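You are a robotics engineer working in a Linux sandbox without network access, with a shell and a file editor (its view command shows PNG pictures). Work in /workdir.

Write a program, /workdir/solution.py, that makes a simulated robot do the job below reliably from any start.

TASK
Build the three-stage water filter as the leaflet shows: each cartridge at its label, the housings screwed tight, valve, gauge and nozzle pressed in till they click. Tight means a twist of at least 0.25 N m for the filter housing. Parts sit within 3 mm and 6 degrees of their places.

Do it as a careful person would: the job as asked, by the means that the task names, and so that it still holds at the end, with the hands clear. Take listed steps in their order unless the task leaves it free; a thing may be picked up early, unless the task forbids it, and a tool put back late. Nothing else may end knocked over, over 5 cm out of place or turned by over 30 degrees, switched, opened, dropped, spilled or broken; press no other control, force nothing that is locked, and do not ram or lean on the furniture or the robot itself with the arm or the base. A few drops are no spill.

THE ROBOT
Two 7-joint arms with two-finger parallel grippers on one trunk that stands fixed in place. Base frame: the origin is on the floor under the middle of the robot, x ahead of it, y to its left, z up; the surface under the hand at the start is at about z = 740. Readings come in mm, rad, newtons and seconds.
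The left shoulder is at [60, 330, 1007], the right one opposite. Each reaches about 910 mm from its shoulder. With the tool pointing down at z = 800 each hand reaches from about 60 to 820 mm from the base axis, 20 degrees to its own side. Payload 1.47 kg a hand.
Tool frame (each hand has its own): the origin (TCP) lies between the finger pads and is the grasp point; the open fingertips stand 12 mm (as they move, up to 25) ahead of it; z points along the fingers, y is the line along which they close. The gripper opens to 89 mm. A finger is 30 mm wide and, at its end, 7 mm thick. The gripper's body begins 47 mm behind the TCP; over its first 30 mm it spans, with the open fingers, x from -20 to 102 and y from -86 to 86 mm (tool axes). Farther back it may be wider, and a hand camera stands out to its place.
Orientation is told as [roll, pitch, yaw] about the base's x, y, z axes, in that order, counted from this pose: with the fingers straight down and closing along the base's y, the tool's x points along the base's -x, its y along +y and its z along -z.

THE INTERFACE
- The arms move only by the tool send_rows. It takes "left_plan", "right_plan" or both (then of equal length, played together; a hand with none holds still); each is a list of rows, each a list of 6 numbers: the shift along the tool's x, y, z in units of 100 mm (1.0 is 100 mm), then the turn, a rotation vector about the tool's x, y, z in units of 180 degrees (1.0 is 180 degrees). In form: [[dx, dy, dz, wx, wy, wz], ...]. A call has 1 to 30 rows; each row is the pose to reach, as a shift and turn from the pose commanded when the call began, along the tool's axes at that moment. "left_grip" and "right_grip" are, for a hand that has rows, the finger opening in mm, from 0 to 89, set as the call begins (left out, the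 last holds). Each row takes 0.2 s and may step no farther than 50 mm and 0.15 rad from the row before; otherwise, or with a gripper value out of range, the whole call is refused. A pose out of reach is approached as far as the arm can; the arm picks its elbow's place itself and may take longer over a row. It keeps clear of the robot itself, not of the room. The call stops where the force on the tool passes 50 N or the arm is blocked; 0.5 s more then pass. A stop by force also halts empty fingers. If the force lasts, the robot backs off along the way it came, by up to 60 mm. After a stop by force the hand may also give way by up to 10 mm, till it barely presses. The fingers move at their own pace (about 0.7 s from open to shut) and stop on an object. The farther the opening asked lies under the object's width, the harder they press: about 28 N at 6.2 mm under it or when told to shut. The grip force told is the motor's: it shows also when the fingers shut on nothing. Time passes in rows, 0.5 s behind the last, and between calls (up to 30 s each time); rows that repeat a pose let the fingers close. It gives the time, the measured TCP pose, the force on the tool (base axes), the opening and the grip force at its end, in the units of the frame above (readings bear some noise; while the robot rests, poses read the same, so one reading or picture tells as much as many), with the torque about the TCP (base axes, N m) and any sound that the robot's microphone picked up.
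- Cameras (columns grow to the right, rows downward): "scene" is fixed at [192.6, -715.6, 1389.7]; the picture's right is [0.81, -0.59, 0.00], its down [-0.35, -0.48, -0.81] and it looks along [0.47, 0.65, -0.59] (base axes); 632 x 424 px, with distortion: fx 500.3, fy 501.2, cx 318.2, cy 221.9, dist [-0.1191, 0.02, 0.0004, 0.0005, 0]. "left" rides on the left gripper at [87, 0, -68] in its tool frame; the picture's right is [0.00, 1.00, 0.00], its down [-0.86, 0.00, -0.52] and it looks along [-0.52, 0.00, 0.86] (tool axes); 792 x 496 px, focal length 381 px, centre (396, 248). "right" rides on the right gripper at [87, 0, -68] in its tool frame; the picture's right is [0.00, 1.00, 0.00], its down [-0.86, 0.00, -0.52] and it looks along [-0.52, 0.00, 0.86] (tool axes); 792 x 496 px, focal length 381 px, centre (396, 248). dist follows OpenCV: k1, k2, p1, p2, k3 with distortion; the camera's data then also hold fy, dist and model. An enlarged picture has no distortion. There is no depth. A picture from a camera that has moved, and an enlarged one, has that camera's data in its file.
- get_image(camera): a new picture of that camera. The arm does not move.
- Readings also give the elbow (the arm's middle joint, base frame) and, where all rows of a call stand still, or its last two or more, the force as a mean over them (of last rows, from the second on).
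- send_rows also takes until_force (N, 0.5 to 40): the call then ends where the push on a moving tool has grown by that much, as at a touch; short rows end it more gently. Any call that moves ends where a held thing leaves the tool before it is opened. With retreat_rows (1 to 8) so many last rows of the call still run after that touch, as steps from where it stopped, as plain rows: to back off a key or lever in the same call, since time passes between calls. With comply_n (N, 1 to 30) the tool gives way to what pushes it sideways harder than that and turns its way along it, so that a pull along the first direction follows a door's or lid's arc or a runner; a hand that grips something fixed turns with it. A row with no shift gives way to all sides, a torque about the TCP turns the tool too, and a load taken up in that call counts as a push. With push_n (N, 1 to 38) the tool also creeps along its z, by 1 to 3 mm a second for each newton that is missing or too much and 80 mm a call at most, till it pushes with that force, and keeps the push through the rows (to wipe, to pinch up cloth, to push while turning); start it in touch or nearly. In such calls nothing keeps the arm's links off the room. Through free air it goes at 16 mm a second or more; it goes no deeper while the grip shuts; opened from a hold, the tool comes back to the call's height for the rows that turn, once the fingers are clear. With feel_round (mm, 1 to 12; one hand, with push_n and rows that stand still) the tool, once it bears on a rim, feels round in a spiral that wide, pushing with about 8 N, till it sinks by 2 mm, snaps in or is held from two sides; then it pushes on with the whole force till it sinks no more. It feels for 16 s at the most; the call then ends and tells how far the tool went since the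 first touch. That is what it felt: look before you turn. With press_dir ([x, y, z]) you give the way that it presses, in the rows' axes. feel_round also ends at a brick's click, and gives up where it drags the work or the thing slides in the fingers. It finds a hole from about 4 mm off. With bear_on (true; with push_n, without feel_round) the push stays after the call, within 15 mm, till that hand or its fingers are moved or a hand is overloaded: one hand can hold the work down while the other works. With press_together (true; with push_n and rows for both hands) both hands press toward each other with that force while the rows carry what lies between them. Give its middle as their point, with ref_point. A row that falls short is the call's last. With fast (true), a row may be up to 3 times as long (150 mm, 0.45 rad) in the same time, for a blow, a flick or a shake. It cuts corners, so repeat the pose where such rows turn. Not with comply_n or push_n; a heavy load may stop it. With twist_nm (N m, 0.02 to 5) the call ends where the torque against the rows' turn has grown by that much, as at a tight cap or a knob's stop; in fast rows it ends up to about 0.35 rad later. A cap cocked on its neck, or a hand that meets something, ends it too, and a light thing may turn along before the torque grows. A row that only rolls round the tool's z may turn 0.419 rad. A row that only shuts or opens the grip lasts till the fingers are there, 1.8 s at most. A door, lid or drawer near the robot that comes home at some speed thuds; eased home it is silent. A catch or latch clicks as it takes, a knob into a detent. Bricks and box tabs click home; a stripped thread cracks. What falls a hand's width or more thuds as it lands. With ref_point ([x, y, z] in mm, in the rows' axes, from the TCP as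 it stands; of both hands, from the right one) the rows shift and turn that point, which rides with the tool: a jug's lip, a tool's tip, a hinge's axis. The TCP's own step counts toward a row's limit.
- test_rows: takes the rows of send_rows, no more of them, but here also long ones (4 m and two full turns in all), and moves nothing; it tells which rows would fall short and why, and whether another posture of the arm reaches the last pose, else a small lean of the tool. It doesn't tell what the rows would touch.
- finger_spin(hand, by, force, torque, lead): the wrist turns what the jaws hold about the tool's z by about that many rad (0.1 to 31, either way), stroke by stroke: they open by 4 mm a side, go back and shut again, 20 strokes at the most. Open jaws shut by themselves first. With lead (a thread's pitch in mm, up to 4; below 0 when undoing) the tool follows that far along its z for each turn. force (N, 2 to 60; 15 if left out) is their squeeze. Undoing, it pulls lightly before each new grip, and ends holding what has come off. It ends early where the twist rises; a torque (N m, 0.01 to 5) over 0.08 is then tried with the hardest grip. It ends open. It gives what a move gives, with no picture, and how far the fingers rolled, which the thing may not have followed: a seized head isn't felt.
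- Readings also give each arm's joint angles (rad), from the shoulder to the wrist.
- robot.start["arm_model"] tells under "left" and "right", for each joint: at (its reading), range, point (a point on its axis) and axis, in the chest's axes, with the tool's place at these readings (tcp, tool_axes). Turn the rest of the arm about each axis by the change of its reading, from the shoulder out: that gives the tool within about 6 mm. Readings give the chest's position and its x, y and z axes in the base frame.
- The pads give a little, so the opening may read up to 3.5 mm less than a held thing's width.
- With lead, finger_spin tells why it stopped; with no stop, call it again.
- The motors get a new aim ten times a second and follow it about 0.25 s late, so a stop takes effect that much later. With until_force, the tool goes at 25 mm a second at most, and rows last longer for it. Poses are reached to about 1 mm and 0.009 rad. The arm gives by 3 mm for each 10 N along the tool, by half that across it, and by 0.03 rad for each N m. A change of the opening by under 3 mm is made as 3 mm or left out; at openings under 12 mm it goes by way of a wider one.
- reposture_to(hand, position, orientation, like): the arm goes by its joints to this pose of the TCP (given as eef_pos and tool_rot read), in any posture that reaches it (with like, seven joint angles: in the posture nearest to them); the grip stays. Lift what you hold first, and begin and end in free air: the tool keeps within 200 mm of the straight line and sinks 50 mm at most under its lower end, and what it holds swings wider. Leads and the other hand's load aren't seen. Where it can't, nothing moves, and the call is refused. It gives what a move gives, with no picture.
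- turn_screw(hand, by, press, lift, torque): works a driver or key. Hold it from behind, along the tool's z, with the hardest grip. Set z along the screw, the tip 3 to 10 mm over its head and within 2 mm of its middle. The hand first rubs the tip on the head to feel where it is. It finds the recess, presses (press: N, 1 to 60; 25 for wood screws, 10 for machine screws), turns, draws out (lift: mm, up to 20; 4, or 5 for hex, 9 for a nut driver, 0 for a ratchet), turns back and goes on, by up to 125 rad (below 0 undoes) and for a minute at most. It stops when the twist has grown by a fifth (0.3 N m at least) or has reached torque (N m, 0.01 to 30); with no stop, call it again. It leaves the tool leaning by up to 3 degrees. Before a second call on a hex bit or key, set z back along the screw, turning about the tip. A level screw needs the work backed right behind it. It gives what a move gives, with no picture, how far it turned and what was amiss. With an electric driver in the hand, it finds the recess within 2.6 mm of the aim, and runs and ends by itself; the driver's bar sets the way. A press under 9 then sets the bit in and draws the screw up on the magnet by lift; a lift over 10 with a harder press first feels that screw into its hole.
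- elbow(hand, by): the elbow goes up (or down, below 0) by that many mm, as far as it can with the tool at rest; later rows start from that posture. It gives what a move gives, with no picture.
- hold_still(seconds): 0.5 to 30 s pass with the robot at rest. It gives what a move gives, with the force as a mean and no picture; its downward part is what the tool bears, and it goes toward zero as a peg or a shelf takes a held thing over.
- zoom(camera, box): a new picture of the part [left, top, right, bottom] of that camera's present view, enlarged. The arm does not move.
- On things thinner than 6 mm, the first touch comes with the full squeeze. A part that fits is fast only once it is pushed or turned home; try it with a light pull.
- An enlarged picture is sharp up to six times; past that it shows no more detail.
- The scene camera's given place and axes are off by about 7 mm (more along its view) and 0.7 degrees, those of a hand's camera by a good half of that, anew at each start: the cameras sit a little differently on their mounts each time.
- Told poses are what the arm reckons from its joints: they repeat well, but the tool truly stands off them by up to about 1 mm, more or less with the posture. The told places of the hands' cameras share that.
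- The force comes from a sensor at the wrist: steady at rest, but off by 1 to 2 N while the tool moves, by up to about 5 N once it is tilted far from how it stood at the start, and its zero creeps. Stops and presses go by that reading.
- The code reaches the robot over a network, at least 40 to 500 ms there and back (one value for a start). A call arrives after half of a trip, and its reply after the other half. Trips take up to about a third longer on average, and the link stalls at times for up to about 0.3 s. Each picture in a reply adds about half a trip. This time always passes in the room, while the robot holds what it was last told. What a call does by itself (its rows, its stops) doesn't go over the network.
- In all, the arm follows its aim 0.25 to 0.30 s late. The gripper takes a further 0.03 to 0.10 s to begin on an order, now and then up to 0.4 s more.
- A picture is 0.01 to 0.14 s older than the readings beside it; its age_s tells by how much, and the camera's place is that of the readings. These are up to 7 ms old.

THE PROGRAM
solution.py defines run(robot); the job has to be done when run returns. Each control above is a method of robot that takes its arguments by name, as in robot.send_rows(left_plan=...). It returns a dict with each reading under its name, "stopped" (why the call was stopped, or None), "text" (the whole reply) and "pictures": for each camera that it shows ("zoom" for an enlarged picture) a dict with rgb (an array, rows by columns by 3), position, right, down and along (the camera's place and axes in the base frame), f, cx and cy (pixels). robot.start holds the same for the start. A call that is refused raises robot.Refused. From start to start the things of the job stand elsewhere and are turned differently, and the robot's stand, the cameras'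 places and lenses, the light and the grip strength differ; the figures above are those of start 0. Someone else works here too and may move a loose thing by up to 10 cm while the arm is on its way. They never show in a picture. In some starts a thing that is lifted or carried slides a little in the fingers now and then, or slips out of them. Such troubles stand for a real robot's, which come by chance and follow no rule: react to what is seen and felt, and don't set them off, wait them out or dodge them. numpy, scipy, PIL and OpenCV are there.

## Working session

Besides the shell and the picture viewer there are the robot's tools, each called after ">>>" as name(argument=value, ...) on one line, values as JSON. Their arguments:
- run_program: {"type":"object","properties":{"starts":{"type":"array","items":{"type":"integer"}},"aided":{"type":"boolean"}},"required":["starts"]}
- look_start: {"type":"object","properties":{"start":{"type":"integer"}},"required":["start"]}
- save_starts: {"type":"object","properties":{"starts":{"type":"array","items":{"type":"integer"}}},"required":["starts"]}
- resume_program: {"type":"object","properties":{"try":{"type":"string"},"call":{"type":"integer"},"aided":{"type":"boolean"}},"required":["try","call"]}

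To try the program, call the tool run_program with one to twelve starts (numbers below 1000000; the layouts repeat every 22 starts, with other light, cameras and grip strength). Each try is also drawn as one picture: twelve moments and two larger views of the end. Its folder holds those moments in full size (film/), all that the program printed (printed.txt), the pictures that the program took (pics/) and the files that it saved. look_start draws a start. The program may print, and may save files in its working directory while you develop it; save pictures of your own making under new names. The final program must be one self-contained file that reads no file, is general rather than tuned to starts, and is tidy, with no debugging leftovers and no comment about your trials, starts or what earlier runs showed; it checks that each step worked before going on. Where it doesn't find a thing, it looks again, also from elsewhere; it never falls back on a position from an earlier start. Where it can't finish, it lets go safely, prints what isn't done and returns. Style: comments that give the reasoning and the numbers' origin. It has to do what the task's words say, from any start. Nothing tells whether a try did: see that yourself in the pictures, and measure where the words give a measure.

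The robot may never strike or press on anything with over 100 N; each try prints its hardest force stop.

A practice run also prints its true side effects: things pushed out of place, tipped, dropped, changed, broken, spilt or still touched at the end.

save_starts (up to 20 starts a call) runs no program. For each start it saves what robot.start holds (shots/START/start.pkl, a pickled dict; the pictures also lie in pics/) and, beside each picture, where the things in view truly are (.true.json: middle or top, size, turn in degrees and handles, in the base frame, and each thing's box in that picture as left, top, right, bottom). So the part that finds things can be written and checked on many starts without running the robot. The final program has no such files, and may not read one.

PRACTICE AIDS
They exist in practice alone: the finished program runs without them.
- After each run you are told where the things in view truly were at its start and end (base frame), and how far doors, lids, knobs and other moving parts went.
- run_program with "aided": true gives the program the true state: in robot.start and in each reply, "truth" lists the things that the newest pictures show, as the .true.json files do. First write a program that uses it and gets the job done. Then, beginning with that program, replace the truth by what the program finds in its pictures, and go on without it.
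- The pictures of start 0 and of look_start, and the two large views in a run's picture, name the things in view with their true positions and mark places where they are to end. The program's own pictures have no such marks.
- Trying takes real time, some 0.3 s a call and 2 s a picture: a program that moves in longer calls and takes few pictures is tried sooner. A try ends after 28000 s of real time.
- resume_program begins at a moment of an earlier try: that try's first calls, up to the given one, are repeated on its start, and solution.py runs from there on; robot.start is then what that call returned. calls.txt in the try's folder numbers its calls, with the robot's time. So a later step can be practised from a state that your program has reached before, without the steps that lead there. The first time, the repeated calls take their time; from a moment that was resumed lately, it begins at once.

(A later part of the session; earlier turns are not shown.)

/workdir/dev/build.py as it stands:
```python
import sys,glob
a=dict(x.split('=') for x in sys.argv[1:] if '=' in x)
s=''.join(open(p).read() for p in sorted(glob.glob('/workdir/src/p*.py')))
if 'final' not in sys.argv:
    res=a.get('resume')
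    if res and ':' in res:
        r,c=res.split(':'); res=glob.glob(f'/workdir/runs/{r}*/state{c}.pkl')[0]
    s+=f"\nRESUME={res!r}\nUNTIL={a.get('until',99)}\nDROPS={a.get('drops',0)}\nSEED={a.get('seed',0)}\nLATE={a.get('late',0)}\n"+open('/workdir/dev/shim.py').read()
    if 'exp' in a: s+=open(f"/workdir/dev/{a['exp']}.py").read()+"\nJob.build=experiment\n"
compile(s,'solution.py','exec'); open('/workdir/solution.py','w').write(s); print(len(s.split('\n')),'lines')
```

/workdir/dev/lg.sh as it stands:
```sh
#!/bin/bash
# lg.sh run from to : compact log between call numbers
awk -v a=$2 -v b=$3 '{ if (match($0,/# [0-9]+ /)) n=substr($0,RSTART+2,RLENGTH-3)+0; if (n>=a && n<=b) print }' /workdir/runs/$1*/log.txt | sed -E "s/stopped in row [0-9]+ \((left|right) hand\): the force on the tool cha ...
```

```bash
cd /workdir; dev/lg.sh 060_start1010 660 760 | cut -c1-230
```

```text
 # 660 1496s L send 1 [671.8 238.4 841.4] F [1.2 0.3 2.6] w 25.8 stopped in row 1 (left hand): the held thing left the tool
 # 661 1498s L send 1 [671.6 238.7 861.7] F [0.2 0.5 0.2] w 25.8 
 > inspect pressure gauge
 # 662 1499s L send 2 [671.6 238.7 891.3] F [-0.1 0.2 -0.8] w 25.8 
 # 665 1505s L send 1 {g: 89.0} [688.5 209.7 943.8] F [0.2 0.4 0.2] w 88.7 
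 # 673 1516s L send 1 [652.8 204.6 882.6] F [-0.2 0.2 0.9] w 88.7 
 < inspect foot 772.2 
== 14 outlet nozzle call 674 t 1516 cpu 167
> take outlet nozzle
 > come_to outlet nozzle
 # 675 1521s L send 1 [652.2 204.1 897.8] F [-0.1 0.7 0.6] Tz -0.05 w 88.7 
 # 678 1528s R send 1 {g: 33.0} [ 249.9 -480.1 1130.2] F [ 0.5 -0.4 0.2] w 32.6 
 # 681 1534s R send 3 [732.1 -72.2 839.6] F [ 0.6 -0.1 0.3] w 32.6 
 # 682 picture 108 right come_to
 gone? fitting block False moved 1.7 
 gone? outlet nozzle False moved 2.0 
 < come_to right lean 15/75 cost 3.0 w 19 s 0 o 33 back 0/45 
 # 683 1535s R send 1 [731.7 -71.5 839.9] F [ 0.5 -0.3 0. ] w 32.6 
 # 684 1541s R send 28 {u: 5} [732.4 -70.8 769.7] F [ 0.6 -0.4 0.3] w 32.6 
 # 685 1543s R send 1 {g: 0.0} [732.2 -70.8 769.4] F [ 0.6 -0.2 0.2] w 18.7 
 # 686 1546s R send 10 {u: 14} [732.1 -70.6 799.9] F [ 0.7 -0.4 -0.2] w 18.7 
> insert outlet nozzle
 # 687 1548s R send 5 [731.6 -70.5 904.5] F [ 0.6 -0.3 -0.6] w 18.7 
 # 690 1554s R send 5 [ 621.1 -102.2 830.3] F [ 0.6 -0.2 -0.5] w 18.4 
 # 691 picture 109 right aim
 > measure_load
 < measure_load [640.4 -97.9 809.7] share 0.43 
 > mouth outlet nozzle
 < mouth [-0.2 0.1 46.2]
 # 692 1555s R send 1 [ 620.5 -101.6 819.9] F [ 0.4 0. -0.4] w 18.4 
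 # 693 1556s R send 1 [ 620.8 -101.8 821.5] F [ 0.4 0. -0.1] w 18.4 
 > lower
 # 694 1560s R send 16 {u: 3.5} [ 620.5 -102.2 807.2] F [0.8 0. 0.5] w 18.4 TOUCH
 # 695 1561s R send 5 {u: 3.5} [ 620.3 -102.2 807.1] F [ 0.4 -0.1 0.9] w 18.4 TOUCH
 # 696 1573s R send 2 {'push_n': 5, 'feel_round': 4} [622.7 -94. 807.3] F [-1.9 1.6 4.4] Tz 0.05 w 18.4 ['the right tool went since the first touch: [1.7, 8.2, 0.3]']
 # 697 1574s R send 1 [623.1 -94.3 807.4] F [-1.2 1.3 3.1] w 18.4 
 # 698 1576s R send 7 {u: 3.5} [623.2 -95. 807.4] F [-0.1 0.7 1.2] w 18.4 TOUCH
 # 699 1577s R send 7 {u: 3.5} [623.2 -95.3 807.2] F [0.7 0. 1. ] w 18.4 TOUCH
 # 700 1578s R send 3 [623. -95.7 830.7] F [ 0.5 -0.2 -0.3] w 18.4 
 # 701 1580s R send 5 [623.9 -95.2 936. ] F [ 0.5 -0.2 -0.3] w 18.4 
 # 705 1586s R send 5 [ 623.7 -108.9 830.7] F [ 0.6 0.2 -0.3] w 18.4 
 # 706 picture 110 right aim
 > measure_load
 < measure_load [640.4 -98.9 809.3] share 0.50 
 > mouth outlet nozzle
 < mouth [ 0.6 -0. 46.2]
 # 707 1588s R send 1 [ 624.2 -107.3 821.6] F [ 0.7 -0.1 -0.3] w 18.4 
 > lower
 # 708 1591s R send 16 {u: 3.5} [ 624.3 -107.2 807.9] F [ 0.7 -0.2 0.5] w 18.4 TOUCH
 # 709 1592s R send 5 {u: 3.5} [ 624.2 -107.2 807.9] F [ 0.9 -0.1 0.8] w 18.4 TOUCH
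 # 710 1610s R send 2 {'push_n': 5, 'feel_round': 4} [ 622.3 -104. 808.5] F [-1.6 -1.7 6. ] w 18.4 ['the right tool went since the first touch: [-1.7, 3.2, 0.7]']
 # 711 1610s R send 1 [ 622.4 -104. 808.6] F [-0.2 -1.4 4.2] w 18.4 
 # 712 1612s R send 8 {u: 3.5} [ 622.4 -104.2 808.6] F [ 1. -0.2 0.6] w 18.4 TOUCH
 # 713 1613s R send 7 {u: 3.5} [ 622.2 -103.8 808.6] F [ 0.7 -0.1 0.8] w 18.4 TOUCH
 # 714 1614s R send 3 [ 622.6 -103.6 832.5] F [ 0.5 0. -0.4] w 18.4 
 # 715 1616s R send 5 [ 623.4 -103. 937.4] F [ 0.5 -0.1 -0.5] w 18.4 
 # 719 1624s R send 3 [ 636.7 -116.9 833. ] F [ 0.5 -0.1 -0.4] Tz 0.05 w 18.4 
 # 720 picture 111 right aim
 > measure_load
 < measure_load [640.7 -96.5 810.5] share 0.26 
 > mouth outlet nozzle
 < mouth [ 0.8 0.5 45.9]
 # 721 1625s R send 1 [ 637.4 -116.7 833.4] F [ 0.7 0. -0.3] Tz 0.08 w 18.4 
 # 722 picture 112 right aim
 > measure_load
 < measure_load [641.1 -98.6 809.4] share 0.48 
 > mouth outlet nozzle
 < mouth [ 0.8 0.8 46.1]
 # 723 1626s R send 1 [ 637.4 -117.3 833. ] F [ 0.6 -0.2 -0.4] Tz 0.06 w 18.4 
 # 724 picture 113 right aim
 > measure_load
 < measure_load [641.4 -97.5 810.5] share 0.48 
 > mouth outlet nozzle
 < mouth [ 0.8 0.7 46.1]
 # 725 1628s R send 1 [ 636.9 -116.4 822.9] F [ 0.7 -0.2 -0.1] Tz 0.07 w 18.4 
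 > lower
 # 726 1632s R send 16 {u: 3.5} [ 637.3 -116.9 808.2] F [0.7 0. 0.4] w 18.4 TOUCH
 # 727 1633s R send 4 {u: 3.5} [ 637.3 -116.9 808.2] F [0.7 0. 0.7] w 18.4 TOUCH
 # 728 1650s R send 2 {'push_n': 5, 'feel_round': 4} [ 635.5 -116.3 808. ] F [ 2.2 -2.1 3. ] w 18.4 ['the right tool went since the first touch: [-1.8, 0.7, -0.1]']
 # 729 1651s R send 1 [ 635.5 -116.2 808. ] F [ 3.7 -1.9 1.8] w 18.4 
 # 730 1652s R send 6 {u: 3.5} [ 635.5 -116.3 807.9] F [0.8 0.2 0.6] Tz 0.07 w 18.4 TOUCH
 # 731 1654s R send 5 {u: 3.5} [ 635.5 -116.4 807.9] F [0.4 0. 0.6] w 18.4 TOUCH
 # 732 1655s R send 3 [ 635.5 -116.2 831.6] F [ 0.5 -0.2 -0.6] w 18.4 
Trying again, as the outlet nozzle does not go into its place.
> recover
 # 733 1656s R send 3 [ 635. -116.1 906.6] F [ 0.4 -0.5 -0.2] w 18.4 
 > set_down
 # 736 1662s R send 4 [434.1 -10.4 809.6] F [ 0.2 -0.4 -0.1] Tz -0.05 w 18.4 
 # 737 1668s R send 30 {u: 3} [433.8 -10.4 774.4] F [ 0.3 -0.5 -0.3] Tz -0.05 w 18.4 
 # 738 1670s R send 11 {u: 3} [434.3 -9.6 769.8] F [ 0. -0.8 0.5] w 18.4 TOUCH
 # 739 1672s R send 7 {u: 3} [433.8 -10.6 769.5] F [ 0.1 -0.7 0.1] w 18.4 TOUCH
 # 740 1673s R send 7 {u: 3} [434. -10.2 769.4] F [ 0.2 -0.7 0.2] Tz -0.05 w 18.4 TOUCH
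 # 741 1674s R send 1 [433.9 -10.5 770. ] F [ 0.4 -0.8 -0.3] Tz -0.07 w 18.4 
 # 742 1675s R send 1 {g: 33.4} [434. -10.4 770.2] F [ 0.4 -0.6 0. ] Tz -0.06 w 33.3 
 # 743 1677s R send 7 [434.2 -10.3 840. ] F [ 0.3 -0.4 -0.2] Tz -0.05 w 33.3 
 # 744 picture 114 right set_down
 # 745 1678s R send 1 {g: 47.3} [434.4 -10.3 839.5] F [ 0.4 -0.6 0. ] Tz -0.06 w 47.3 
 # 746 1679s R send 3 [434.2 -10.1 899.3] F [ 0.4 -0.6 -0.2] Tz -0.06 w 47.3 
 # 749 1685s R send 1 {g: 89.0} [ 585.4 -202.6 980.7] F [ 0.2 -0.4 -0.1] w 88.4 
 > take_stock
 < take_stock missing []
> take outlet nozzle
 > come_to outlet nozzle
```

```bash
cd /workdir; cat dev/shim.py
```

```text
# ======================= development shim =======================
import pickle, time, sys, traceback
np.set_printoptions(precision=1, suppress=True, linewidth=200)
KINDS = {k.name: k for k in [MANIFOLD, *STOCK]}
DROPKINDS = [k.name for k in (RING, TUBE, *CARTRIDGES.values(), HOUSING, VALVE, GAUGE, NOZZLE)]
class Dev:
    calls = 0; pics = []; job = None; truth = {}; pending = None; t = 0; depth = 0
def log(*a): print('  ' * Dev.depth + ' '.join(str(x) for x in a))
def snap():
    return [(t.kind.name, t.pose.copy(), t.fitted) for t in Dev.job.things]
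def flush():
    if Dev.pending is not None:
        Dev.pending['after'] = snap(); Dev.pending = None
def err(thing):
    T = Dev.truth.get(thing.kind.name) or []
    if not T: return ''
    c = min(T, key=lambda x: np.linalg.norm(np.array(x['centre']) - thing.middle))
    return f"err {thing.middle - np.array(c['centre'])} tilt {math.degrees(tilt_of(thing.pose)):.0f}/{c['tilt']} yaw {math.degrees(yaw_of(thing.pose)):.0f}/{c['yaw']}"
class Proxy:
    def __init__(s, r):
        s._r = r; s.Refused = r.Refused; s.start = dict(r.start)
    def __getattr__(s, name):
        def f(**kw):
            flush()
            try: rep = getattr(s._r, name)(**kw)
            except s._r.Refused as e:
                Dev.calls += 1; log('#', Dev.calls, name, 'REFUSED', str(e)[:200]); raise
            Dev.calls += 1; Dev.t = rep.get('time', Dev.t)
            h = kw.get('hand') or kw.get('camera') or ('left' if 'left_plan' in kw else 'right')
            if name in ('get_image', 'zoom'):
                Dev.truth = {}
                for t in rep.get('truth') or []: Dev.truth.setdefault(t['name'], []).append(t)
                a = [a for a in Dev.job.arms if a.name == h][0]; p = dict(rep['pictures'][h if name == 'get_image' else 'zoom']); p['rgb'] = cv2.imencode('.png', p['rgb'])[1]
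                Dev.pending = dict(call=Dev.calls, pic=p, arm=h, pose=a.pose.copy(), opening=a.opening, mounting=a.mounting.copy(), before=snap(), truth=rep.get('truth'), where=sys._getframe(2).f_code.co_name, load=a.load and Dev.job.things.index(a.load))
                Dev.pics.append(Dev.pending); log('#', Dev.calls, 'picture', len(Dev.pics) - 1, h, Dev.pending['where'])
            else:
                opt = {k: (round(v, 2) if isinstance(v, float) else v) for k, v in kw.items() if k not in ('left_plan', 'right_plan', 'hand', 'position', 'orientation', 'like', 'press_dir')}
                extra = [l for l in rep['text'].split('\n') if l and not l.startswith(('stops so', 'left_', 'right_', 'chest', 'time', 'left joints', 'right joints', 'stopped'))]
                log('#', Dev.calls, f'{Dev.t:.0f}s', h[0].upper(), name[:4], len(kw.get(h + '_plan', '')) or '', opt or '', np.array(rep[h + '_eef_pos']), 'F', np.array(rep[h + '_wrist_force']), 'Tz', rep[h + '_ft_torque'][2], 'w', rep[h + '_grip_width'], (rep['stopped'] or '')[:230], extra or '')
            if DROPS and name in ('send_rows', 'reposture_to') and Dev.job:
                a = [a for a in Dev.job.arms if a.name == h][0]
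                if a.load and not a.load.fitted and Dev.drops.get(a.load.kind.name) and not rep['stopped'] and (not LATE or any(f.name in ('lower', 'settle') for f in traceback.extract_stack()) and any(f.name == 'guide' for f in traceback.extract_stack())):
                    Dev.drops[a.load.kind.name][0] -= 1
                    if Dev.drops[a.load.kind.name][0] <= 0:
                        Dev.drops[a.load.kind.name].pop(0)
                        rep = dict(s._r.send_rows(**{h + '_plan': [[0] * 6], h + '_grip': min(89, a.opening + 25)})); Dev.calls += 1
                        rep['stopped'] = 'left the tool'; log('#', Dev.calls, 'TEST DROP', a.load.kind.name, np.array(rep[h + '_eef_pos']))
            return rep
        return f
def traced(cls, name, say):
    old = cls.__dict__[name]; static = isinstance(old, staticmethod); old = old.__func__ if static else old
    def new(*a, **k):
        log('>', name, *[x.kind.name for x in a if isinstance(x, (Thing, Place))]); Dev.depth += 1
        try: r = old(*a, **k)
        finally: Dev.depth -= 1
        if say: log('<', name, say(r, *a))
        return r
    setattr(cls, name, staticmethod(new) if static else new)
def lean_of(T): return round(math.degrees(math.acos(min(1, -T[2, 2]))))
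def mv(m): return m and f'{m.pick.arm.name} lean {lean_of(m.pick.tool)}/{lean_of(m.put.tool)} cost {m.cost:.1f} w {m.grip.width:.0f} s {math.degrees(m.grip.swing):.0f} o {m.pick.opening:.0f} back {m.pick.back}/{m.put.back}'
traced(Hands, 'come_to', lambda r, s, t, p: f'{mv(r)} {err(t)}')
traced(Hands, 'cock', lambda r, s, t, *a: f'off {t.middle - s.peg_under(t) if s.peg_under(t) is not None else None} {err(t)}')
traced(Hands, 'measure_load', lambda r, s, a, v, *x: f'{a.load.pose[:3,3]} share {edge_share(a.load,[v],s.things) or 0:.2f} {err(a.load)}')
traced(Job, 'mouth', lambda r, s, p, v: f'{r[0] - p.frame[:3,3]}')
traced(Job, 'seen_at', lambda r, s, t, p, v: f'merit {r:.2f} {err(t)}')
traced(Bench, 'take_stock', lambda r, s, *a: f'missing {[k.name for k in s.missing()]}')
traced(Hands, 'set_fingers_on', lambda r, *a: f'{r[1] - TABLE:.1f}')
traced(Job, 'inspect', lambda r, s, p: f'foot {p.thing.pose[2,3]:.1f} {err(p.thing)}')
traced(Arm, 'press', None)
for c, n in ((Job, 'insert'), (Job, 'lower'), (Job, 'tighten'), (Job, 'seat'), (Job, 'recover'), (Hands, 'set_down'), (Hands, 'take'), (Job, 'prepare'), (Job, 'make_room'), (Hands, 'slide'), (Hands, 'rake'), (Job, 'feel_in_place')): traced(c, n, None)
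_gone = Bench.gone
def gone(s, thing, views, *a):
    before = thing.middle; r = _gone(s, thing, views, *a); d = np.linalg.norm(thing.middle - before)
    if r or d > 1.5: log('gone?', thing.kind.name, r, f'moved {d:.1f}', err(thing))
    return r
Bench.gone = gone
def save_state(j, tag):
    st = dict(things=snap(), table=j.table, mount=[a.mounting for a in j.arms], model=j.arms[0].robot.start['arm_model'], call=Dev.calls,
              places=[(p.kind.name, p.frame, p.entry, p.rest, p.home, j.things.index(p.thing) if p.thing in j.things else None, p.done) for p in j.places])
    pickle.dump(st, open(f'state{Dev.calls}.pkl', 'wb')); print(f'== {tag} call {Dev.calls} t {Dev.t:.0f} cpu {time.process_time():.0f}')
_persist = Job.persist
def persist(s, step, *a):
    if a and isinstance(a[0], Place) and a[0].done: return
    if s.places: save_state(s, ''.join(f' {s.places.index(p)} {p.kind.name}' for p in a if isinstance(p, Place)))
    if a and isinstance(a[0], Place) and s.places.index(a[0]) >= UNTIL: raise KeyboardInterrupt
    return _persist(s, step, *a)
Job.persist = persist
_init = Job.__init__
def init(s, robot):
    _init(s, robot); Dev.job = s
    if RESUME:
        st = pickle.load(open(RESUME, 'rb')); Dev.calls = st['call']
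        for k, p, f in st['things']: t = Thing(KINDS[k], p); t.fitted = f; s.things.append(t)
        s.manifold, s.table, s.room.cruise = s.things[0], st['table'], CRUISE
        for a, m in zip(s.arms, st['mount']): a.mounting = m
        for k, fr, e, r, h, i, d in st['places']:
            p = Place(KINDS[k], fr, e, r, h); p.thing, p.done = None if i is None else s.things[i], d; s.places.append(p)
        s.survey = lambda: None; s.lay_out = lambda v: None
        if s.places[3].done: s.prepare = lambda: None
Job.__init__ = init
_build = Job.build
def build(s):
    try: _build(s)
    except Trouble: raise
    except Exception: print(traceback.format_exc()); raise
Job.build = build
_run = run
def run(robot):
    r = Proxy(robot)
    rng = np.random.default_rng(int(abs(sum(r.start['left_eef_pos'])) * 10) + SEED); Dev.drops = {}
    for k in rng.choice(len(DROPKINDS), DROPS, replace=False): Dev.drops[DROPKINDS[k]] = [int(rng.integers(1, 3) if LATE else rng.integers(2, 8))]
    if RESUME: r.start['arm_model'] = pickle.load(open(RESUME, 'rb'))['model']
    out = sys.stdout; f = open('log.txt', 'w')
    class Tee:
        def write(s, x):
            f.write(x); f.flush()
            if x.startswith(('Trying', 'Giving', 'Not ', 'Traceback', 'END')): out.write(f'[{Dev.calls}] ' + x + '\n')
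        def flush(s): pass
    sys.stdout = Tee()
    try: _run(r)
    except KeyboardInterrupt: pass
    except Exception: print(traceback.format_exc())
    finally:
        print(f'END calls {Dev.calls} t {Dev.t:.0f} cpu {time.process_time():.0f} pics {len(Dev.pics)}'); sys.stdout = out; flush(); pickle.dump(Dev.pics, open('pics.pkl', 'wb'))
```

```bash
cd /workdir; cat dev/pv.py; python3 dev/pv.py 060_start1010 109:2 110:2 111:2 113:2; dev/lg.sh 060_start1010 760 830 | cut -c1-200
```

```text
"""pv.py run idx[:zoom] ... : overlays of the beliefs after each picture"""
exec(open('/workdir/dev/lib.py').read())
KINDS={k.name:k for k in [MANIFOLD,*STOCK]}
def pics(run): return pickle.load(open(glob.glob(f'/workdir/runs/{run}*/pics.pkl')[0],'rb'))
def view_of(P,mounting=None):
    a=FakeArm(P['arm']); a.pose,a.opening,a.mounting=P['pose'],P['opening'],P['mounting'] if mounting is None else mounting; p=dict(P['pic']); p['rgb']=cv2.imdecode(p['rgb'],1)
    v=View(p,a); v.rgb=p['rgb']; return v
def things_of(P,key='after'):
    out=[]
    for k,p,f in P.get(key) or P['before']: t=Thing(KINDS[k],p); t.fitted=f; out.append(t)
    return out
if __name__=='__main__':
    L=pics(sys.argv[1]); ims=[]; raw='raw' in sys.argv; lab=[a for a in sys.argv[2:] if a!='raw']
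    for a in lab:
        P=L[int(a.split(':')[0])]; v=view_of(P); T=[] if raw else things_of(P)
        if ':' in a:
            z=int(a.split(':')[1]); im=draw(v,T,None,z); cx,cy=(int(x) for x in (a.split(':')[2:] or (396,300)))
            im=im[max(0,cy*z-248):cy*z+248,max(0,cx*z-396):cx*z+396]
        else: im=draw(v,T)
        ims.append(im)
    sheet(ims,'/workdir/v/a.png',cols=2,labels=lab)
 # 761 1703s L send 1 {g: 33.0} [ 250.3 479.7 1130. ] F [0.4 0. 0. ] w 32.3 
 # 764 1709s L send 3 [443. 7. 836.4] F [ 0.2 -1.3 -0.2] Tz -0.09 w 32.3 
 # 765 picture 119 left come_to
 < come_to left lean 60/30 cost 0.5 w 19 s 0 o 33 back 0/45 
 # 766 1711s L send 1 [443.5 6.5 836.6] F [ 0.7 -1.1 -1. ] Tz -0.14 w 32.3 
 # 767 1717s L send 28 {u: 5} [443.8 6. 767.4] F [-0.1 -1.1 -0.9] w 32.3 
 # 768 1718s L send 1 {g: 0.0} [443.8 6. 767.4] F [ 0.1 -1.2 -0.8] Tz -0.09 w 18.4 
 # 769 1721s L send 10 {u: 14} [443.3 6. 797.5] F [ 0.2 -0.9 -1.1] Tz -0.08 w 18.4 
> insert outlet nozzle
 # 770 1722s L send 5 [443.1 6.1 902.1] F [ 0.1 -1. -1.4] Tz -0.07 w 18.4 
 # 774 1728s L send 3 [ 624.5 -106.3 851.1] F [-0.7 0. -0.9] w 18.4 
 # 775 picture 120 left aim
 > measure_load
 < measure_load [640.4 -98.2 810. ] share 0.56 
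 > mouth outlet nozzle
 < mouth [ 1. 0.1 45.9]
 # 776 1730s L send 2 [ 625.5 -105.7 841. ] F [-0.6 -0.2 -0.4] w 18.4 
 > lower
 # 777 1734s L send 16 {u: 3.5} [ 625.5 -106. 827.4] F [-0.2 -0.3 0.5] w 18.4 TOUCH
 # 778 1735s L send 5 {u: 3.5} [ 625.5 -106.4 827.4] F [-1.1 0.1 1.4] w 18.4 TOUCH
 # 779 1743s L send 2 {'push_n': 5, 'feel_round': 4} [ 622.9 -106.4 823.6] F [-1.6 -0.1 1.9] w 18.4 stopped in row 2 (left hand): it sank and bears again, or is held from two sides
 # 780 1743s L send 1 [ 622.9 -106.3 824.7] F [-0.2 -1. -0.4] w 18.4 
 # 781 1745s L send 5 {u: 3.5} [ 622.9 -106.4 824.3] F [-0.5 -0.7 0.3] w 18.4 TOUCH
 # 782 1746s L send 5 {u: 3.5} [ 622.9 -106.4 824.4] F [-0.8 -0.6 0.1] w 18.4 TOUCH
 # 783 picture 121 left push_past_seal
 > measure_load
 < measure_load [639.6 -98.4 784.8] share 0.40 
 > press
 # 784 1748s L send 1 [ 622.9 -106.4 824.4] F [-1.1 0. 1.6] w 18.4 
 # 785 1749s L send 1 [ 622.9 -106.6 823.7] F [-3.6 1.2 5.2] w 18.4 
 # 786 1749s L send 1 [ 623. -106.2 822.9] F [-3.5 1.4 7.8] Tz 0.05 w 18.4 
 # 787 1750s L send 1 [ 623.2 -106.3 819. ] F [-3.3 2. 7.8] Tz 0.06 w 18.4 
 # 788 1751s L send 1 [ 623.4 -106.1 819.1] F [-2.7 1.8 9.8] Tz 0.06 w 18.4 
 # 789 1752s L send 1 [ 623.3 -106.3 819. ] F [-3.5 3.1 13.4] Tz 0.07 w 18.4 
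 # 790 1753s L send 1 [ 623.4 -106.9 818.3] F [-5.1 3.9 16.5] Tz 0.09 w 18.4 
 # 791 1754s L send 1 [ 623.1 -106.6 818.2] F [-3.3 4.2 17.9] Tz 0.07 w 18.4 
 # 792 1754s L send 1 [ 623.2 -106.8 818.2] F [-2.1 -0.2 1.7] w 18.4 
 # 793 1755s L send 1 [ 623.2 -106.8 818.2] F [-2.7 -1. 0.2] w 18.4 
 # 794 1756s L send 1 {g: 33.4} [ 623.8 -106.4 818.5] F [-0.2 -0.6 -0.3] w 33.3 
 # 795 1758s L send 6 [ 603.3 -116.3 856.9] F [-0.4 -0.4 -0.2] w 33.3 
 # 796 1760s L send 7 [ 602.8 -116.6 927.2] F [-0.7 -0.5 -0.2] w 33.3 
> seat outlet nozzle
 > inspect outlet nozzle
 # 799 1767s L send 1 {g: 89.0} [571.9 -97.8 930. ] F [-1.1 -1.2 -1. ] Tz 0.1 w 88.7 
 # 805 1775s L send 5 [ 604.7 -119.2 883.1] F [-0.9 -0.8 -0.1] w 88.7 
 < inspect foot 776.7 
 # 807 1776s L send 1 [ 605.4 -117.2 896.7] F [-0.1 -0.5 0. ] w 88.7 
 # 810 1782s R send 1 {g: 22.0} [ 249.9 -480.2 1129.7] F [ 0. -0.3 0. ] w 22.4 
 # 813 1789s R send 1 [637.9 -99.2 895.1] F [ 0.2 -0.3 0. ] w 22.4 
 # 814 1793s R send 18 {u: 5} [637.9 -99.2 850.5] F [ 0.1 -0.2 -0.1] w 22.4 
 # 815 1794s R send 1 {g: 0.0} [638.2 -99.1 851.8] F [1. 0. 2.4] w 8.2 
 # 816 1799s R send 20 [640. -97. 852.6] F [0.5 0.1 3.6] Tz -0.06 w 8.2 
 # 817 1800s R send 1 [640.1 -97. 852.6] F [ 0.3 -0.1 6.4] w 8.2 
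 # 818 1801s R send 1 {g: 22.0} [639.9 -96.9 852.4] F [ 0.2 -0.3 -0.1] w 21.8 
 # 819 1803s R send 7 [640.2 -98.2 919.1] F [ 0. -0.3 0.2] w 21.8 
 > inspect outlet nozzle
 # 821 1808s R send 1 {g: 89.0} [571.8 -97.8 929.1] F [ 0.5 -0.1 0.2] w 88.7 
 # 829 1819s R send 1 [ 660.2 -131.4 883. ] F [ 0.4 -0.4 0.3] w 88.7 
 < inspect foot 779.5 
```

View /workdir/v/a.png

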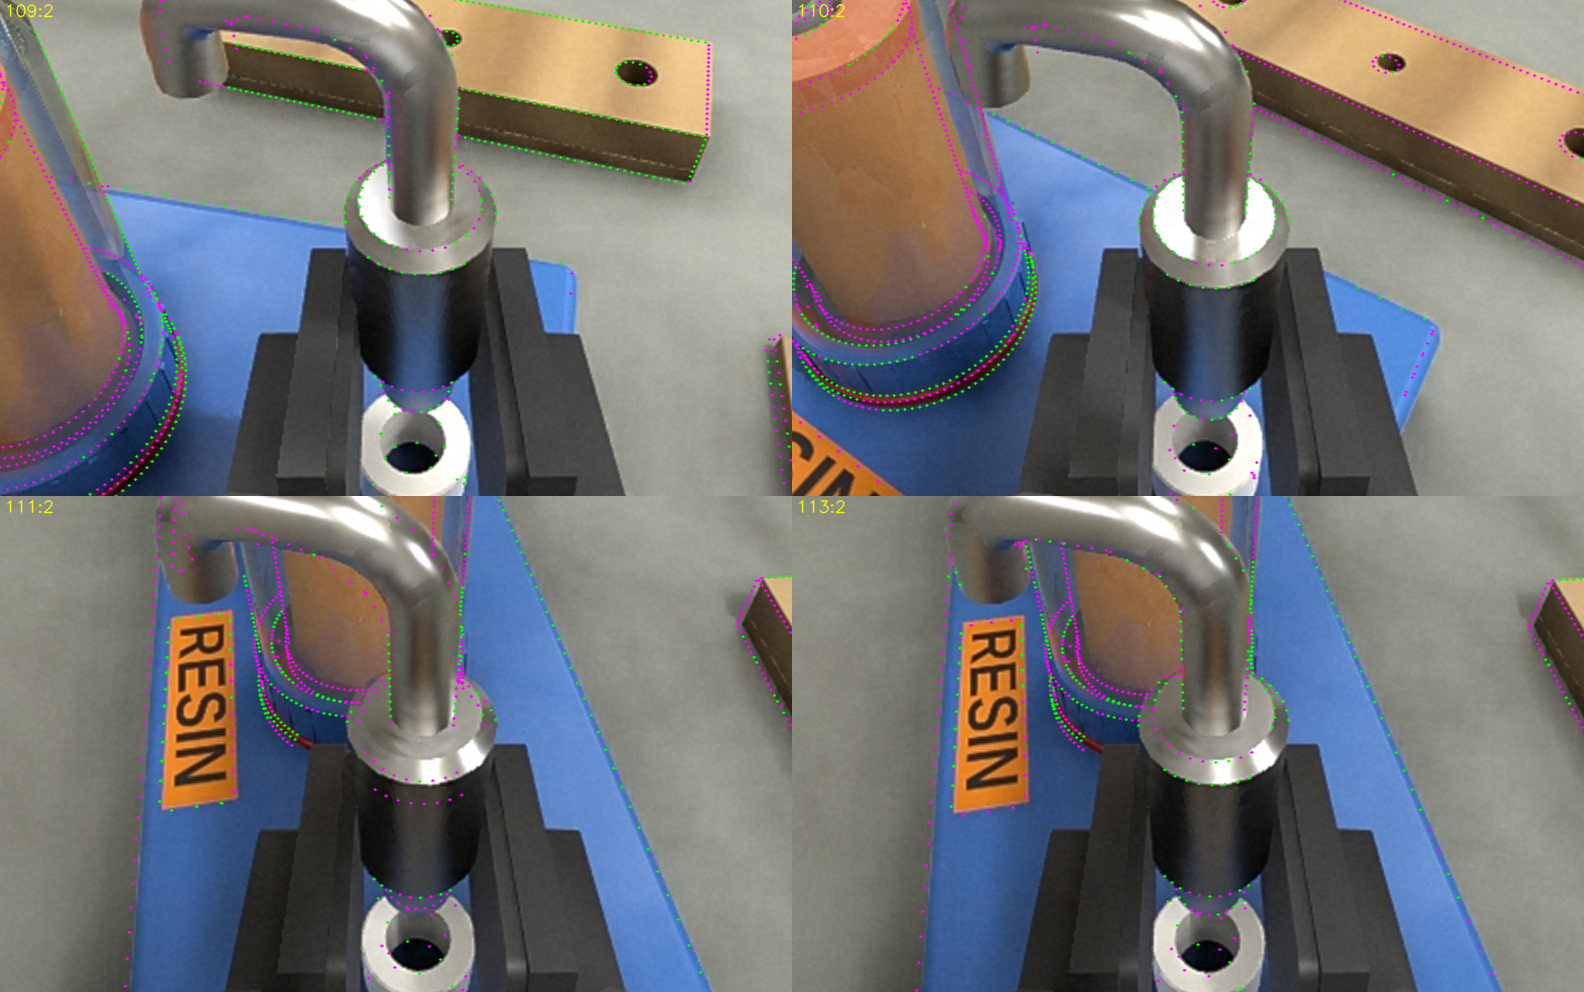

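```bash
cd /workdir; cp -r src src_061; python3 dev/build.py
```

```text
2675 lines
```

>>> run_program(starts=[2014,2004,2016,2017])

```text
start 2014: the program ran to its end; ended at 1933 s after 797 calls; force stops 0; side effects: none; picture: runs/061_start2014/film.png
truly, at the start (base frame, mm): seal ring middle [571.0, -203.0, 760.0], turned -87.0 degrees; core tube middle [638.0, -314.0, 790.0], turned -122.0 degrees; sediment cartridge middle [620.0, 351.0, 776.0], turned -174.0 degrees; seal ring middle [661.0, -198.0, 760.0], turned -87.0 degrees; core tube middle [680.0, -340.0, 790.0], turned -122.0 degrees; carbon cartridge middle [765.0, 366.0, 776.0], turned 66.0 degrees; seal ring middle [751.0, -193.0, 760.0], turned -87.0 degrees; core tube middle [723.0, -367.0, 790.0], turned -122.0 degrees; resin cartridge middle [477.0, 353.0, 776.0], turned 114.0 degrees; filter housing middle [410.0, 467.0, 767.0], turned 66.0 degrees; filter housing middle [583.0, 492.0, 767.0], turned 6.0 degrees; filter housing middle [779.0, 490.0, 767.0], turned -64.0 degrees; inlet valve middle [778.0, 125.0, 748.0], turned 124.0 degrees; pressure gauge middle [722.0, -43.0, 762.0], turned 17.0 degrees; outlet nozzle middle [848.0, -121.0, 789.0], turned -70.0 degrees; seal holder middle [661.0, -198.0, 750.0], turned -87.0 degrees
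truly, at the end (base frame, mm): seal ring middle [639.0, 70.0, 772.0], turned -136.0 degrees; core tube middle [640.0, 158.0, 814.0], turned 163.0 degrees; sediment cartridge middle [640.0, 158.0, 820.0], turned 126.0 degrees; seal ring middle [639.0, -19.0, 772.0], turned -145.0 degrees; carbon cartridge middle [640.0, 70.0, 820.0], turned 36.0 degrees; seal ring middle [639.0, 158.0, 772.0], turned -30.0 degrees; resin cartridge middle [641.0, -19.0, 820.0], turned -132.0 degrees; filter housing middle [640.0, 158.0, 821.0], turned -104.0 degrees; filter housing middle [640.0, 70.0, 821.0], turned -112.0 degrees; filter housing middle [640.0, -18.0, 821.0], turned 108.0 degrees; inlet valve middle [608.0, 238.0, 804.0], turned -90.0 degrees; pressure gauge middle [672.0, 238.0, 794.0], turned -90.0 degrees; outlet nozzle middle [640.0, -108.0, 813.0], turned -91.0 degrees
[58] Trying again, as the outlet nozzle seems not to be where it was.
[409] Trying again, as the filter housing left the fingers.
[797] END calls 797 t 1933 cpu 235 pics 120

start 2004: the program ran to its end; ended at 1713 s after 799 calls; force stops 0; side effects: none; picture: runs/061_start2004/film.png
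truly, at the start (base frame, mm): seal ring middle [562.0, -432.0, 760.0], turned -90.0 degrees; core tube middle [576.0, -517.0, 790.0], turned -96.0 degrees; sediment cartridge middle [540.0, 161.0, 776.0], turned 23.0 degrees; seal ring middle [652.0, -432.0, 760.0], turned -90.0 degrees; core tube middle [625.0, -522.0, 790.0], turned -96.0 degrees; carbon cartridge middle [748.0, -48.0, 776.0], turned -9.0 degrees; seal ring middle [742.0, -432.0, 760.0], turned -90.0 degrees; core tube middle [675.0, -528.0, 790.0], turned -96.0 degrees; resin cartridge middle [514.0, 11.0, 776.0], turned -72.0 degrees; filter housing middle [427.0, 234.0, 767.0], turned -159.0 degrees; filter housing middle [575.0, 277.0, 787.0], turned -59.0 degrees; filter housing middle [693.0, 314.0, 767.0], turned 10.0 degrees; inlet valve middle [821.0, -168.0, 748.0], turned -1.0 degrees; pressure gauge middle [812.0, -221.0, 759.0], turned 106.0 degrees; outlet nozzle middle [842.0, -312.0, 747.0], turned 162.0 degrees
truly, at the end (base frame, mm): seal ring middle [641.0, -131.0, 772.0], turned -87.0 degrees; sediment cartridge middle [640.0, -42.0, 820.0], turned 157.0 degrees; seal ring middle [639.0, -42.0, 772.0], turned 149.0 degrees; core tube middle [640.0, -130.0, 814.0], turned -15.0 degrees; carbon cartridge middle [640.0, -129.0, 820.0], turned -10.0 degrees; seal ring middle [641.0, -217.0, 772.0], turned -123.0 degrees; core tube middle [640.0, -218.0, 814.0], turned 90.0 degrees; resin cartridge middle [641.0, -218.0, 820.0], turned -132.0 degrees; filter housing middle [640.0, -130.0, 821.0], turned 112.0 degrees; filter housing middle [640.0, -42.0, 821.0], turned -120.0 degrees; filter housing middle [640.0, -218.0, 821.0], turned -3.0 degrees; inlet valve middle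 [608.0, 38.0, 804.0], turned -90.0 degrees; pressure gauge middle [672.0, 38.0, 794.0], turned -91.0 degrees; outlet nozzle middle [640.0, -308.0, 813.0], turned -91.0 degrees
[71] Trying again, as the fingers did not close on the seal ring.
[799] END calls 799 t 1712 cpu 161 pics 120

start 2016: the program ran to its end; ended at 2002 s after 838 calls; force stops 1, the hardest at 50 N; side effects: none; picture: runs/061_start2016/film.png
truly, at the start (base frame, mm): seal ring middle [538.0, -254.0, 760.0], turned -90.0 degrees; core tube middle [632.0, -356.0, 790.0], turned -103.0 degrees; sediment cartridge middle [726.0, 295.0, 776.0], turned 58.0 degrees; seal ring middle [628.0, -254.0, 760.0], turned -90.0 degrees; core tube middle [680.0, -367.0, 790.0], turned -103.0 degrees; carbon cartridge middle [718.0, 229.0, 776.0], turned 14.0 degrees; seal ring middle [718.0, -255.0, 760.0], turned -90.0 degrees; core tube middle [729.0, -379.0, 790.0], turned -103.0 degrees; resin cartridge middle [505.0, 157.0, 776.0], turned 58.0 degrees; filter housing middle [372.0, 428.0, 767.0], turned 121.0 degrees; filter housing middle [636.0, 464.0, 767.0], turned 161.0 degrees; filter housing middle [768.0, 417.0, 767.0], turned 131.0 degrees; inlet valve middle [766.0, 78.0, 748.0], turned -82.0 degrees; pressure gauge middle [729.0, -121.0, 762.0], turned -20.0 degrees; outlet nozzle middle [904.0, -99.0, 747.0], turned 91.0 degrees; seal holder middle [628.0, -254.0, 750.0], turned -90.0 degrees
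truly, at the end (base frame, mm): core tube middle [640.0, 108.0, 814.0], turned 75.0 degrees; sediment cartridge middle [641.0, 108.0, 820.0], turned 28.0 degrees; seal ring middle [640.0, 20.0, 772.0], turned 140.0 degrees; carbon cartridge middle [641.0, 21.0, 820.0], turned -1.0 degrees; seal ring middle [639.0, 108.0, 772.0], turned -82.0 degrees; resin cartridge middle [641.0, -67.0, 820.0], turned 29.0 degrees; filter housing middle [640.0, -68.0, 821.0], turned 13.0 degrees; filter housing middle [640.0, 20.0, 821.0], turned 59.0 degrees; filter housing middle [640.0, 108.0, 821.0], turned -32.0 degrees; inlet valve middle [608.0, 188.0, 804.0], turned -90.0 degrees; pressure gauge middle [672.0, 188.0, 794.0], turned -90.0 degrees; outlet nozzle middle [640.0, -159.0, 813.0], turned -91.0 degrees
[86] Trying again, as the seal ring is held so that it can't be set down.
[838] END calls 838 t 2002 cpu 197 pics 123

start 2017: the program ran to its end; ended at 1798 s after 783 calls; force stops 1, the hardest at 50 N; side effects: none; picture: runs/061_start2017/film.png
truly, at the start (base frame, mm): seal ring middle [579.0, -333.0, 760.0], turned -89.0 degrees; core tube middle [489.0, -407.0, 790.0], turned -97.0 degrees; sediment cartridge middle [612.0, 243.0, 776.0], turned 69.0 degrees; seal ring middle [669.0, -331.0, 760.0], turned -89.0 degrees; core tube middle [539.0, -413.0, 790.0], turned -97.0 degrees; carbon cartridge middle [748.0, 189.0, 776.0], turned -27.0 degrees; seal ring middle [759.0, -329.0, 760.0], turned -89.0 degrees; core tube middle [589.0, -419.0, 790.0], turned -97.0 degrees; resin cartridge middle [531.0, 176.0, 776.0], turned -17.0 degrees; filter housing middle [445.0, 272.0, 767.0], turned -76.0 degrees; filter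 housing middle [608.0, 360.0, 767.0], turned 90.0 degrees; filter housing middle [755.0, 279.0, 767.0], turned -144.0 degrees; inlet valve middle [719.0, -59.0, 748.0], turned 162.0 degrees; pressure gauge middle [727.0, -216.0, 759.0], turned 92.0 degrees; outlet nozzle middle [714.0, -250.0, 747.0], turned 77.0 degrees; tube block middle [539.0, -413.0, 755.0], turned -97.0 degrees
truly, at the end (base frame, mm): sediment cartridge middle [640.0, 58.0, 820.0], turned 24.0 degrees; seal ring middle [639.0, 57.0, 772.0], turned 87.0 degrees; carbon cartridge middle [640.0, -31.0, 820.0], turned -103.0 degrees; core tube middle [640.0, 57.0, 814.0], turned 150.0 degrees; resin cartridge middle [639.0, -119.0, 820.0], turned -47.0 degrees; filter housing middle [640.0, -118.0, 821.0], turned -41.0 degrees; filter housing middle [640.0, 58.0, 821.0], turned -17.0 degrees; filter housing middle [640.0, -30.0, 821.0], turned -3.0 degrees; inlet valve middle [608.0, 138.0, 804.0], turned -90.0 degrees; pressure gauge middle [672.0, 138.0, 794.0], turned -91.0 degrees; outlet nozzle middle [640.0, -208.0, 813.0], turned -90.0 degrees
[363] Trying again, as the filter housing seems not to be where it was.
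[783] END calls 783 t 1798 cpu 155 pics 118
```

```bash
cd /workdir; dev/lg.sh 061_start2004 50 95 | cut -c1-200; echo ------; dev/lg.sh 061_start2016 62 100 | cut -c1-200; echo; grep -h "passed its limit" runs/061_*/log.txt | cut -c1-250
```

```text
 # 50 103s R send 1 {g: 20.0} [ 250.5 -480.3 1129.8] F [ 0. -0.2 0.2] w 19.5 
 # 53 109s R send 2 [ 664.5 -453.1 859.5] F [-0.1 0.5 0.2] w 19.5 
 # 54 picture 16 right come_to
 gone? seal holder False moved 1.5 
 < come_to right lean 0/0 cost 0.8 w 6 s 0 o 20 back 0/0 
 > cock seal ring
 # 55 111s R send 1 {g: 66.0} [ 664.6 -452.9 859.8] F [0.1 0.4 0.3] w 65.6 
 # 56 112s R send 3 [ 655.6 -440.5 851. ] F [-0.3 0.3 0.6] w 65.6 
 # 57 118s R send 27 {u: 5} [ 655.9 -440.4 783.4] F [0. 0.3 0.3] w 65.6 
 # 58 120s R send 3 [ 651.1 -432.3 783.4] F [ 0.1 0.3 -0.1] Tz 0.05 w 65.9 
 # 59 123s R send 11 [ 654.5 -437.8 797.8] F [-0.2 0.5 0. ] w 65.6 
 # 60 125s R send 5 [ 655.9 -440.1 849.3] F [-0.2 0.6 -0.4] w 65.6 
 # 61 picture 17 right cock
 < cock off [-1.3 2.2 0.2] 
 > come_to seal ring
 # 62 126s R send 1 {g: 20.0} [ 656.1 -439.9 849.4] F [0. 0.5 0.2] Tz 0.05 w 20.0 
 # 63 128s R send 3 [ 663.3 -448.6 858.1] F [ 0.2 0.1 -0.1] w 20.0 
 # 64 picture 18 right come_to
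 < come_to right lean 0/0 cost 0.8 w 6 s 0 o 20 back 0/0 
 # 65 129s R send 1 [ 663.2 -448.5 858.6] F [0.2 0.2 0.3] w 20.0 
 # 66 135s R send 28 {u: 5} [ 663.9 -448.5 790.3] F [-1.1 0.3 3.7] w 20.0 
 # 67 136s R send 1 [ 663.7 -448.1 790.4] F [0.6 0.2 3.2] w 19.5 
 # 68 137s R send 12 {u: 2} [ 663.6 -448.2 790.5] F [0.3 0.3 1.1] w 20.0 TOUCH
 # 69 139s R send 15 {u: 2} [ 663.6 -448.2 790.6] F [0.4 0.2 0.9] w 20.0 TOUCH
 # 70 140s R send 1 [ 663.6 -448.2 790.6] F [0.3 0.1 0.7] w 20.0 
 # 71 140s R send 1 {g: 0.0} [ 663.5 -448.2 790.5] F [0.2 0.1 0.2] w 0.0 
Trying again, as the fingers did not close on the seal ring.
> recover
 # 72 142s R send 1 {g: 14.0} [ 663.6 -448.2 790.6] F [ 0.4 -0.1 0.5] w 14.1 
 # 73 143s R send 5 [ 662.6 -448.2 896. ] F [0.3 0.3 0.6] w 14.1 
 # 75 147s R send 1 {g: 89.0} [ 699.3 -515.5 980.4] F [0.1 0.5 0.4] w 88.8 
 > take_stock
 < take_stock missing []
> take seal ring
 > come_to seal ring
 # 85 169s R send 1 {g: 20.0} [ 599.3 -343.1 980.6] F [0.2 0.4 0.4] w 19.5 
 # 88 177s R send 2 [ 656.5 -446.9 863.7] F [0. 0.3 0.1] w 19.5 
 # 89 picture 23 right come_to
 gone? fitting block False moved 1.9 
 gone? core tube False moved 1.5 
 < come_to right lean 0/0 cost 0.2 w 6 s 0 o 20 back 0/0 
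 # 90 178s R send 1 [ 655.8 -447.7 863.7] F [0.2 0.1 0.2] w 19.5 
 # 91 185s R send 28 {u: 5} [ 655.4 -447.1 793.4] F [0.2 0.4 0.1] w 19.5 
 # 92 188s R send 12 {u: 2} [ 655.9 -447.3 787.1] F [0.1 0.4 0.5] w 19.5 
 # 93 189s R send 1 {g: 0.0} [ 655.9 -447.3 787. ] F [-0.2 0.4 0.5] w 9.6 
 # 94 191s R send 10 {u: 14} [ 655.7 -447.2 816.8] F [0. 0.4 0.1] w 9.6 
> insert seal ring
 # 95 194s R send 4 [ 656.4 -446.9 905.7] F [-0.2 0.4 0.4] w 9.6 
------
 # 62 139s R send 1 {g: 20.0} [698.4 -59.9 913.3] F [0. 0. 0.4] w 19.9 
 # 64 143s R send 2 [ 699.1 -242.1 858.6] F [ 0. -0.1 0.6] w 19.9 
 # 65 picture 19 right come_to
 gone? seal holder False moved 1.7 
 < come_to right lean 0/0 cost 1.7 w 6 s 0 o 20 back 0/0 
 > cock seal ring
 # 66 145s R send 1 {g: 66.0} [ 699. -242.1 858.7] F [0.1 0. 0.4] w 66.3 
 # 67 146s R send 3 [ 709.2 -250. 849.8] F [-0.1 0.1 0.7] w 66.3 
 # 68 153s R send 27 {u: 5} [ 709.7 -248.9 783.1] F [0. 0. 0.8] w 66.3 
 # 69 154s R send 3 [ 717.4 -253.8 783. ] F [-0.1 0.1 0.7] w 66.3 
 # 70 157s R send 11 [ 711.8 -250.7 797.9] F [0. 0.1 0.9] w 66.3 
 # 71 159s R send 5 [ 708.7 -248.7 850. ] F [-0.1 0. 0.6] w 66.3 
 # 72 picture 20 right cock
 < cock off [ 7.6 -2.1 -0.7] 
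 > come_to seal ring
 # 73 161s R send 1 {g: 20.0} [ 708.9 -248.9 849.9] F [-0.1 0. 0.8] w 19.9 
 # 74 163s R send 4 [ 702.8 -249. 862.2] F [-0.1 0.1 0.5] w 19.9 
 # 75 picture 21 right come_to
 < come_to right lean 0/0 cost 1.4 w 6 s 0 o 20 back 0/0 
 # 76 165s R send 1 [ 703.6 -248.1 861.5] F [-0.2 0. 0.1] w 19.9 
 # 77 171s R send 28 {u: 5} [ 703.1 -247.7 791.8] F [0. 0.1 0.3] w 19.9 
 # 78 174s R send 12 {u: 2} [ 703.3 -248. 786.4] F [0. 0.1 0.9] w 19.9 TOUCH
 # 79 176s R send 3 {u: 2} [ 703.4 -248. 786.4] F [0. 0.2 0.9] w 19.5 TOUCH
 # 80 177s R send 1 [ 703.4 -248. 786.4] F [-0.1 0.1 0.6] w 19.5 
 # 81 179s R send 1 {g: 0.0} [ 703.4 -248. 786.3] F [0.1 0. 0.1] w 9.8 
 # 82 182s R send 10 {u: 14} [ 703.3 -247.7 817.4] F [-0.2 -0.2 0.1] w 9.8 
> insert seal ring
 # 83 183s R send 4 [ 703.4 -247.8 906.8] F [ 0.1 -0.1 0.4] w 9.8 
 # 85 188s R send 2 [622.3 93.3 845.1] F [-0.1 -0.1 0.1] w 9.8 
 # 86 picture 22 right aim
 > measure_load
 < measure_load [640. 105.6 816.9] share 0.83 
 > mouth seal ring
 < mouth [-0.9 -0.9 44.1]
Trying again, as the seal ring is held so that it can't be set down.
> recover
 # 87 190s R send 2 [621.7 93.9 891.1] F [ 0. -0.1 0.4] w 9.8 
 > set_down
 # 90 196s R send 4 [427.4 18.4 808.1] F [-0.1 -0.1 0.2] w 9.8 
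 # 91 203s R send 30 {u: 3} [427.7 18.3 772.3] F [-0.1 0. 0.3] w 9.8 
 # 92 205s R send 7 {u: 3} [426.9 18.2 766. ] F [-0.1 -0.1 0.5] w 9.4 TOUCH
 # 93 207s R send 2 {u: 3} [427.7 17.5 765.6] F [ 0. -0.3 0.6] w 9.4 TOUCH
 # 94 208s R send 2 {u: 3} [427.7 17.8 765.4] F [-0.6 -0.1 2.3] w 9.4 
 # 95 209s R send 1 [427.6 17.7 765.4] F [-0.4 0.1 2.6] w 9.4 
 # 96 211s R send 1 {g: 20.0} [428.1 17.1 765.3] F [ 0.6 -1.5 3.1] w 20.3 
 # 97 213s R send 7 [427.3 17.6 835.2] F [-0.2 -0.1 0.2] w 20.3 
 # 98 picture 23 right set_down
 # 99 215s R send 1 {g: 34.3} [427. 17.7 834.7] F [-0.2 -0.2 0.2] w 34.3 
 # 100 216s R send 3 [426.8 17.4 894.9] F [-0.1 0. 0.2] w 34.3 

    # 818 1966s R send 1  [ 640.9 -149.4  845.7] F [-3.   0.7  1.8] Tz 0.01 w 8.2 stopped in row 1 (right hand): the force on the tool passed its limit at 50 N (the readings are from after the stop); the commanded pose is now the measured one ['heard
    # 571 1433s L send 1  [611.8 138.7 851.9] F [ 0.6 -1.   0.7] Tz -0.01 w 12.1 stopped in row 1 (left hand): the force on the tool passed its limit at 50 N (the readings are from after the stop); the commanded pose is now the measured one ['heard: 
```

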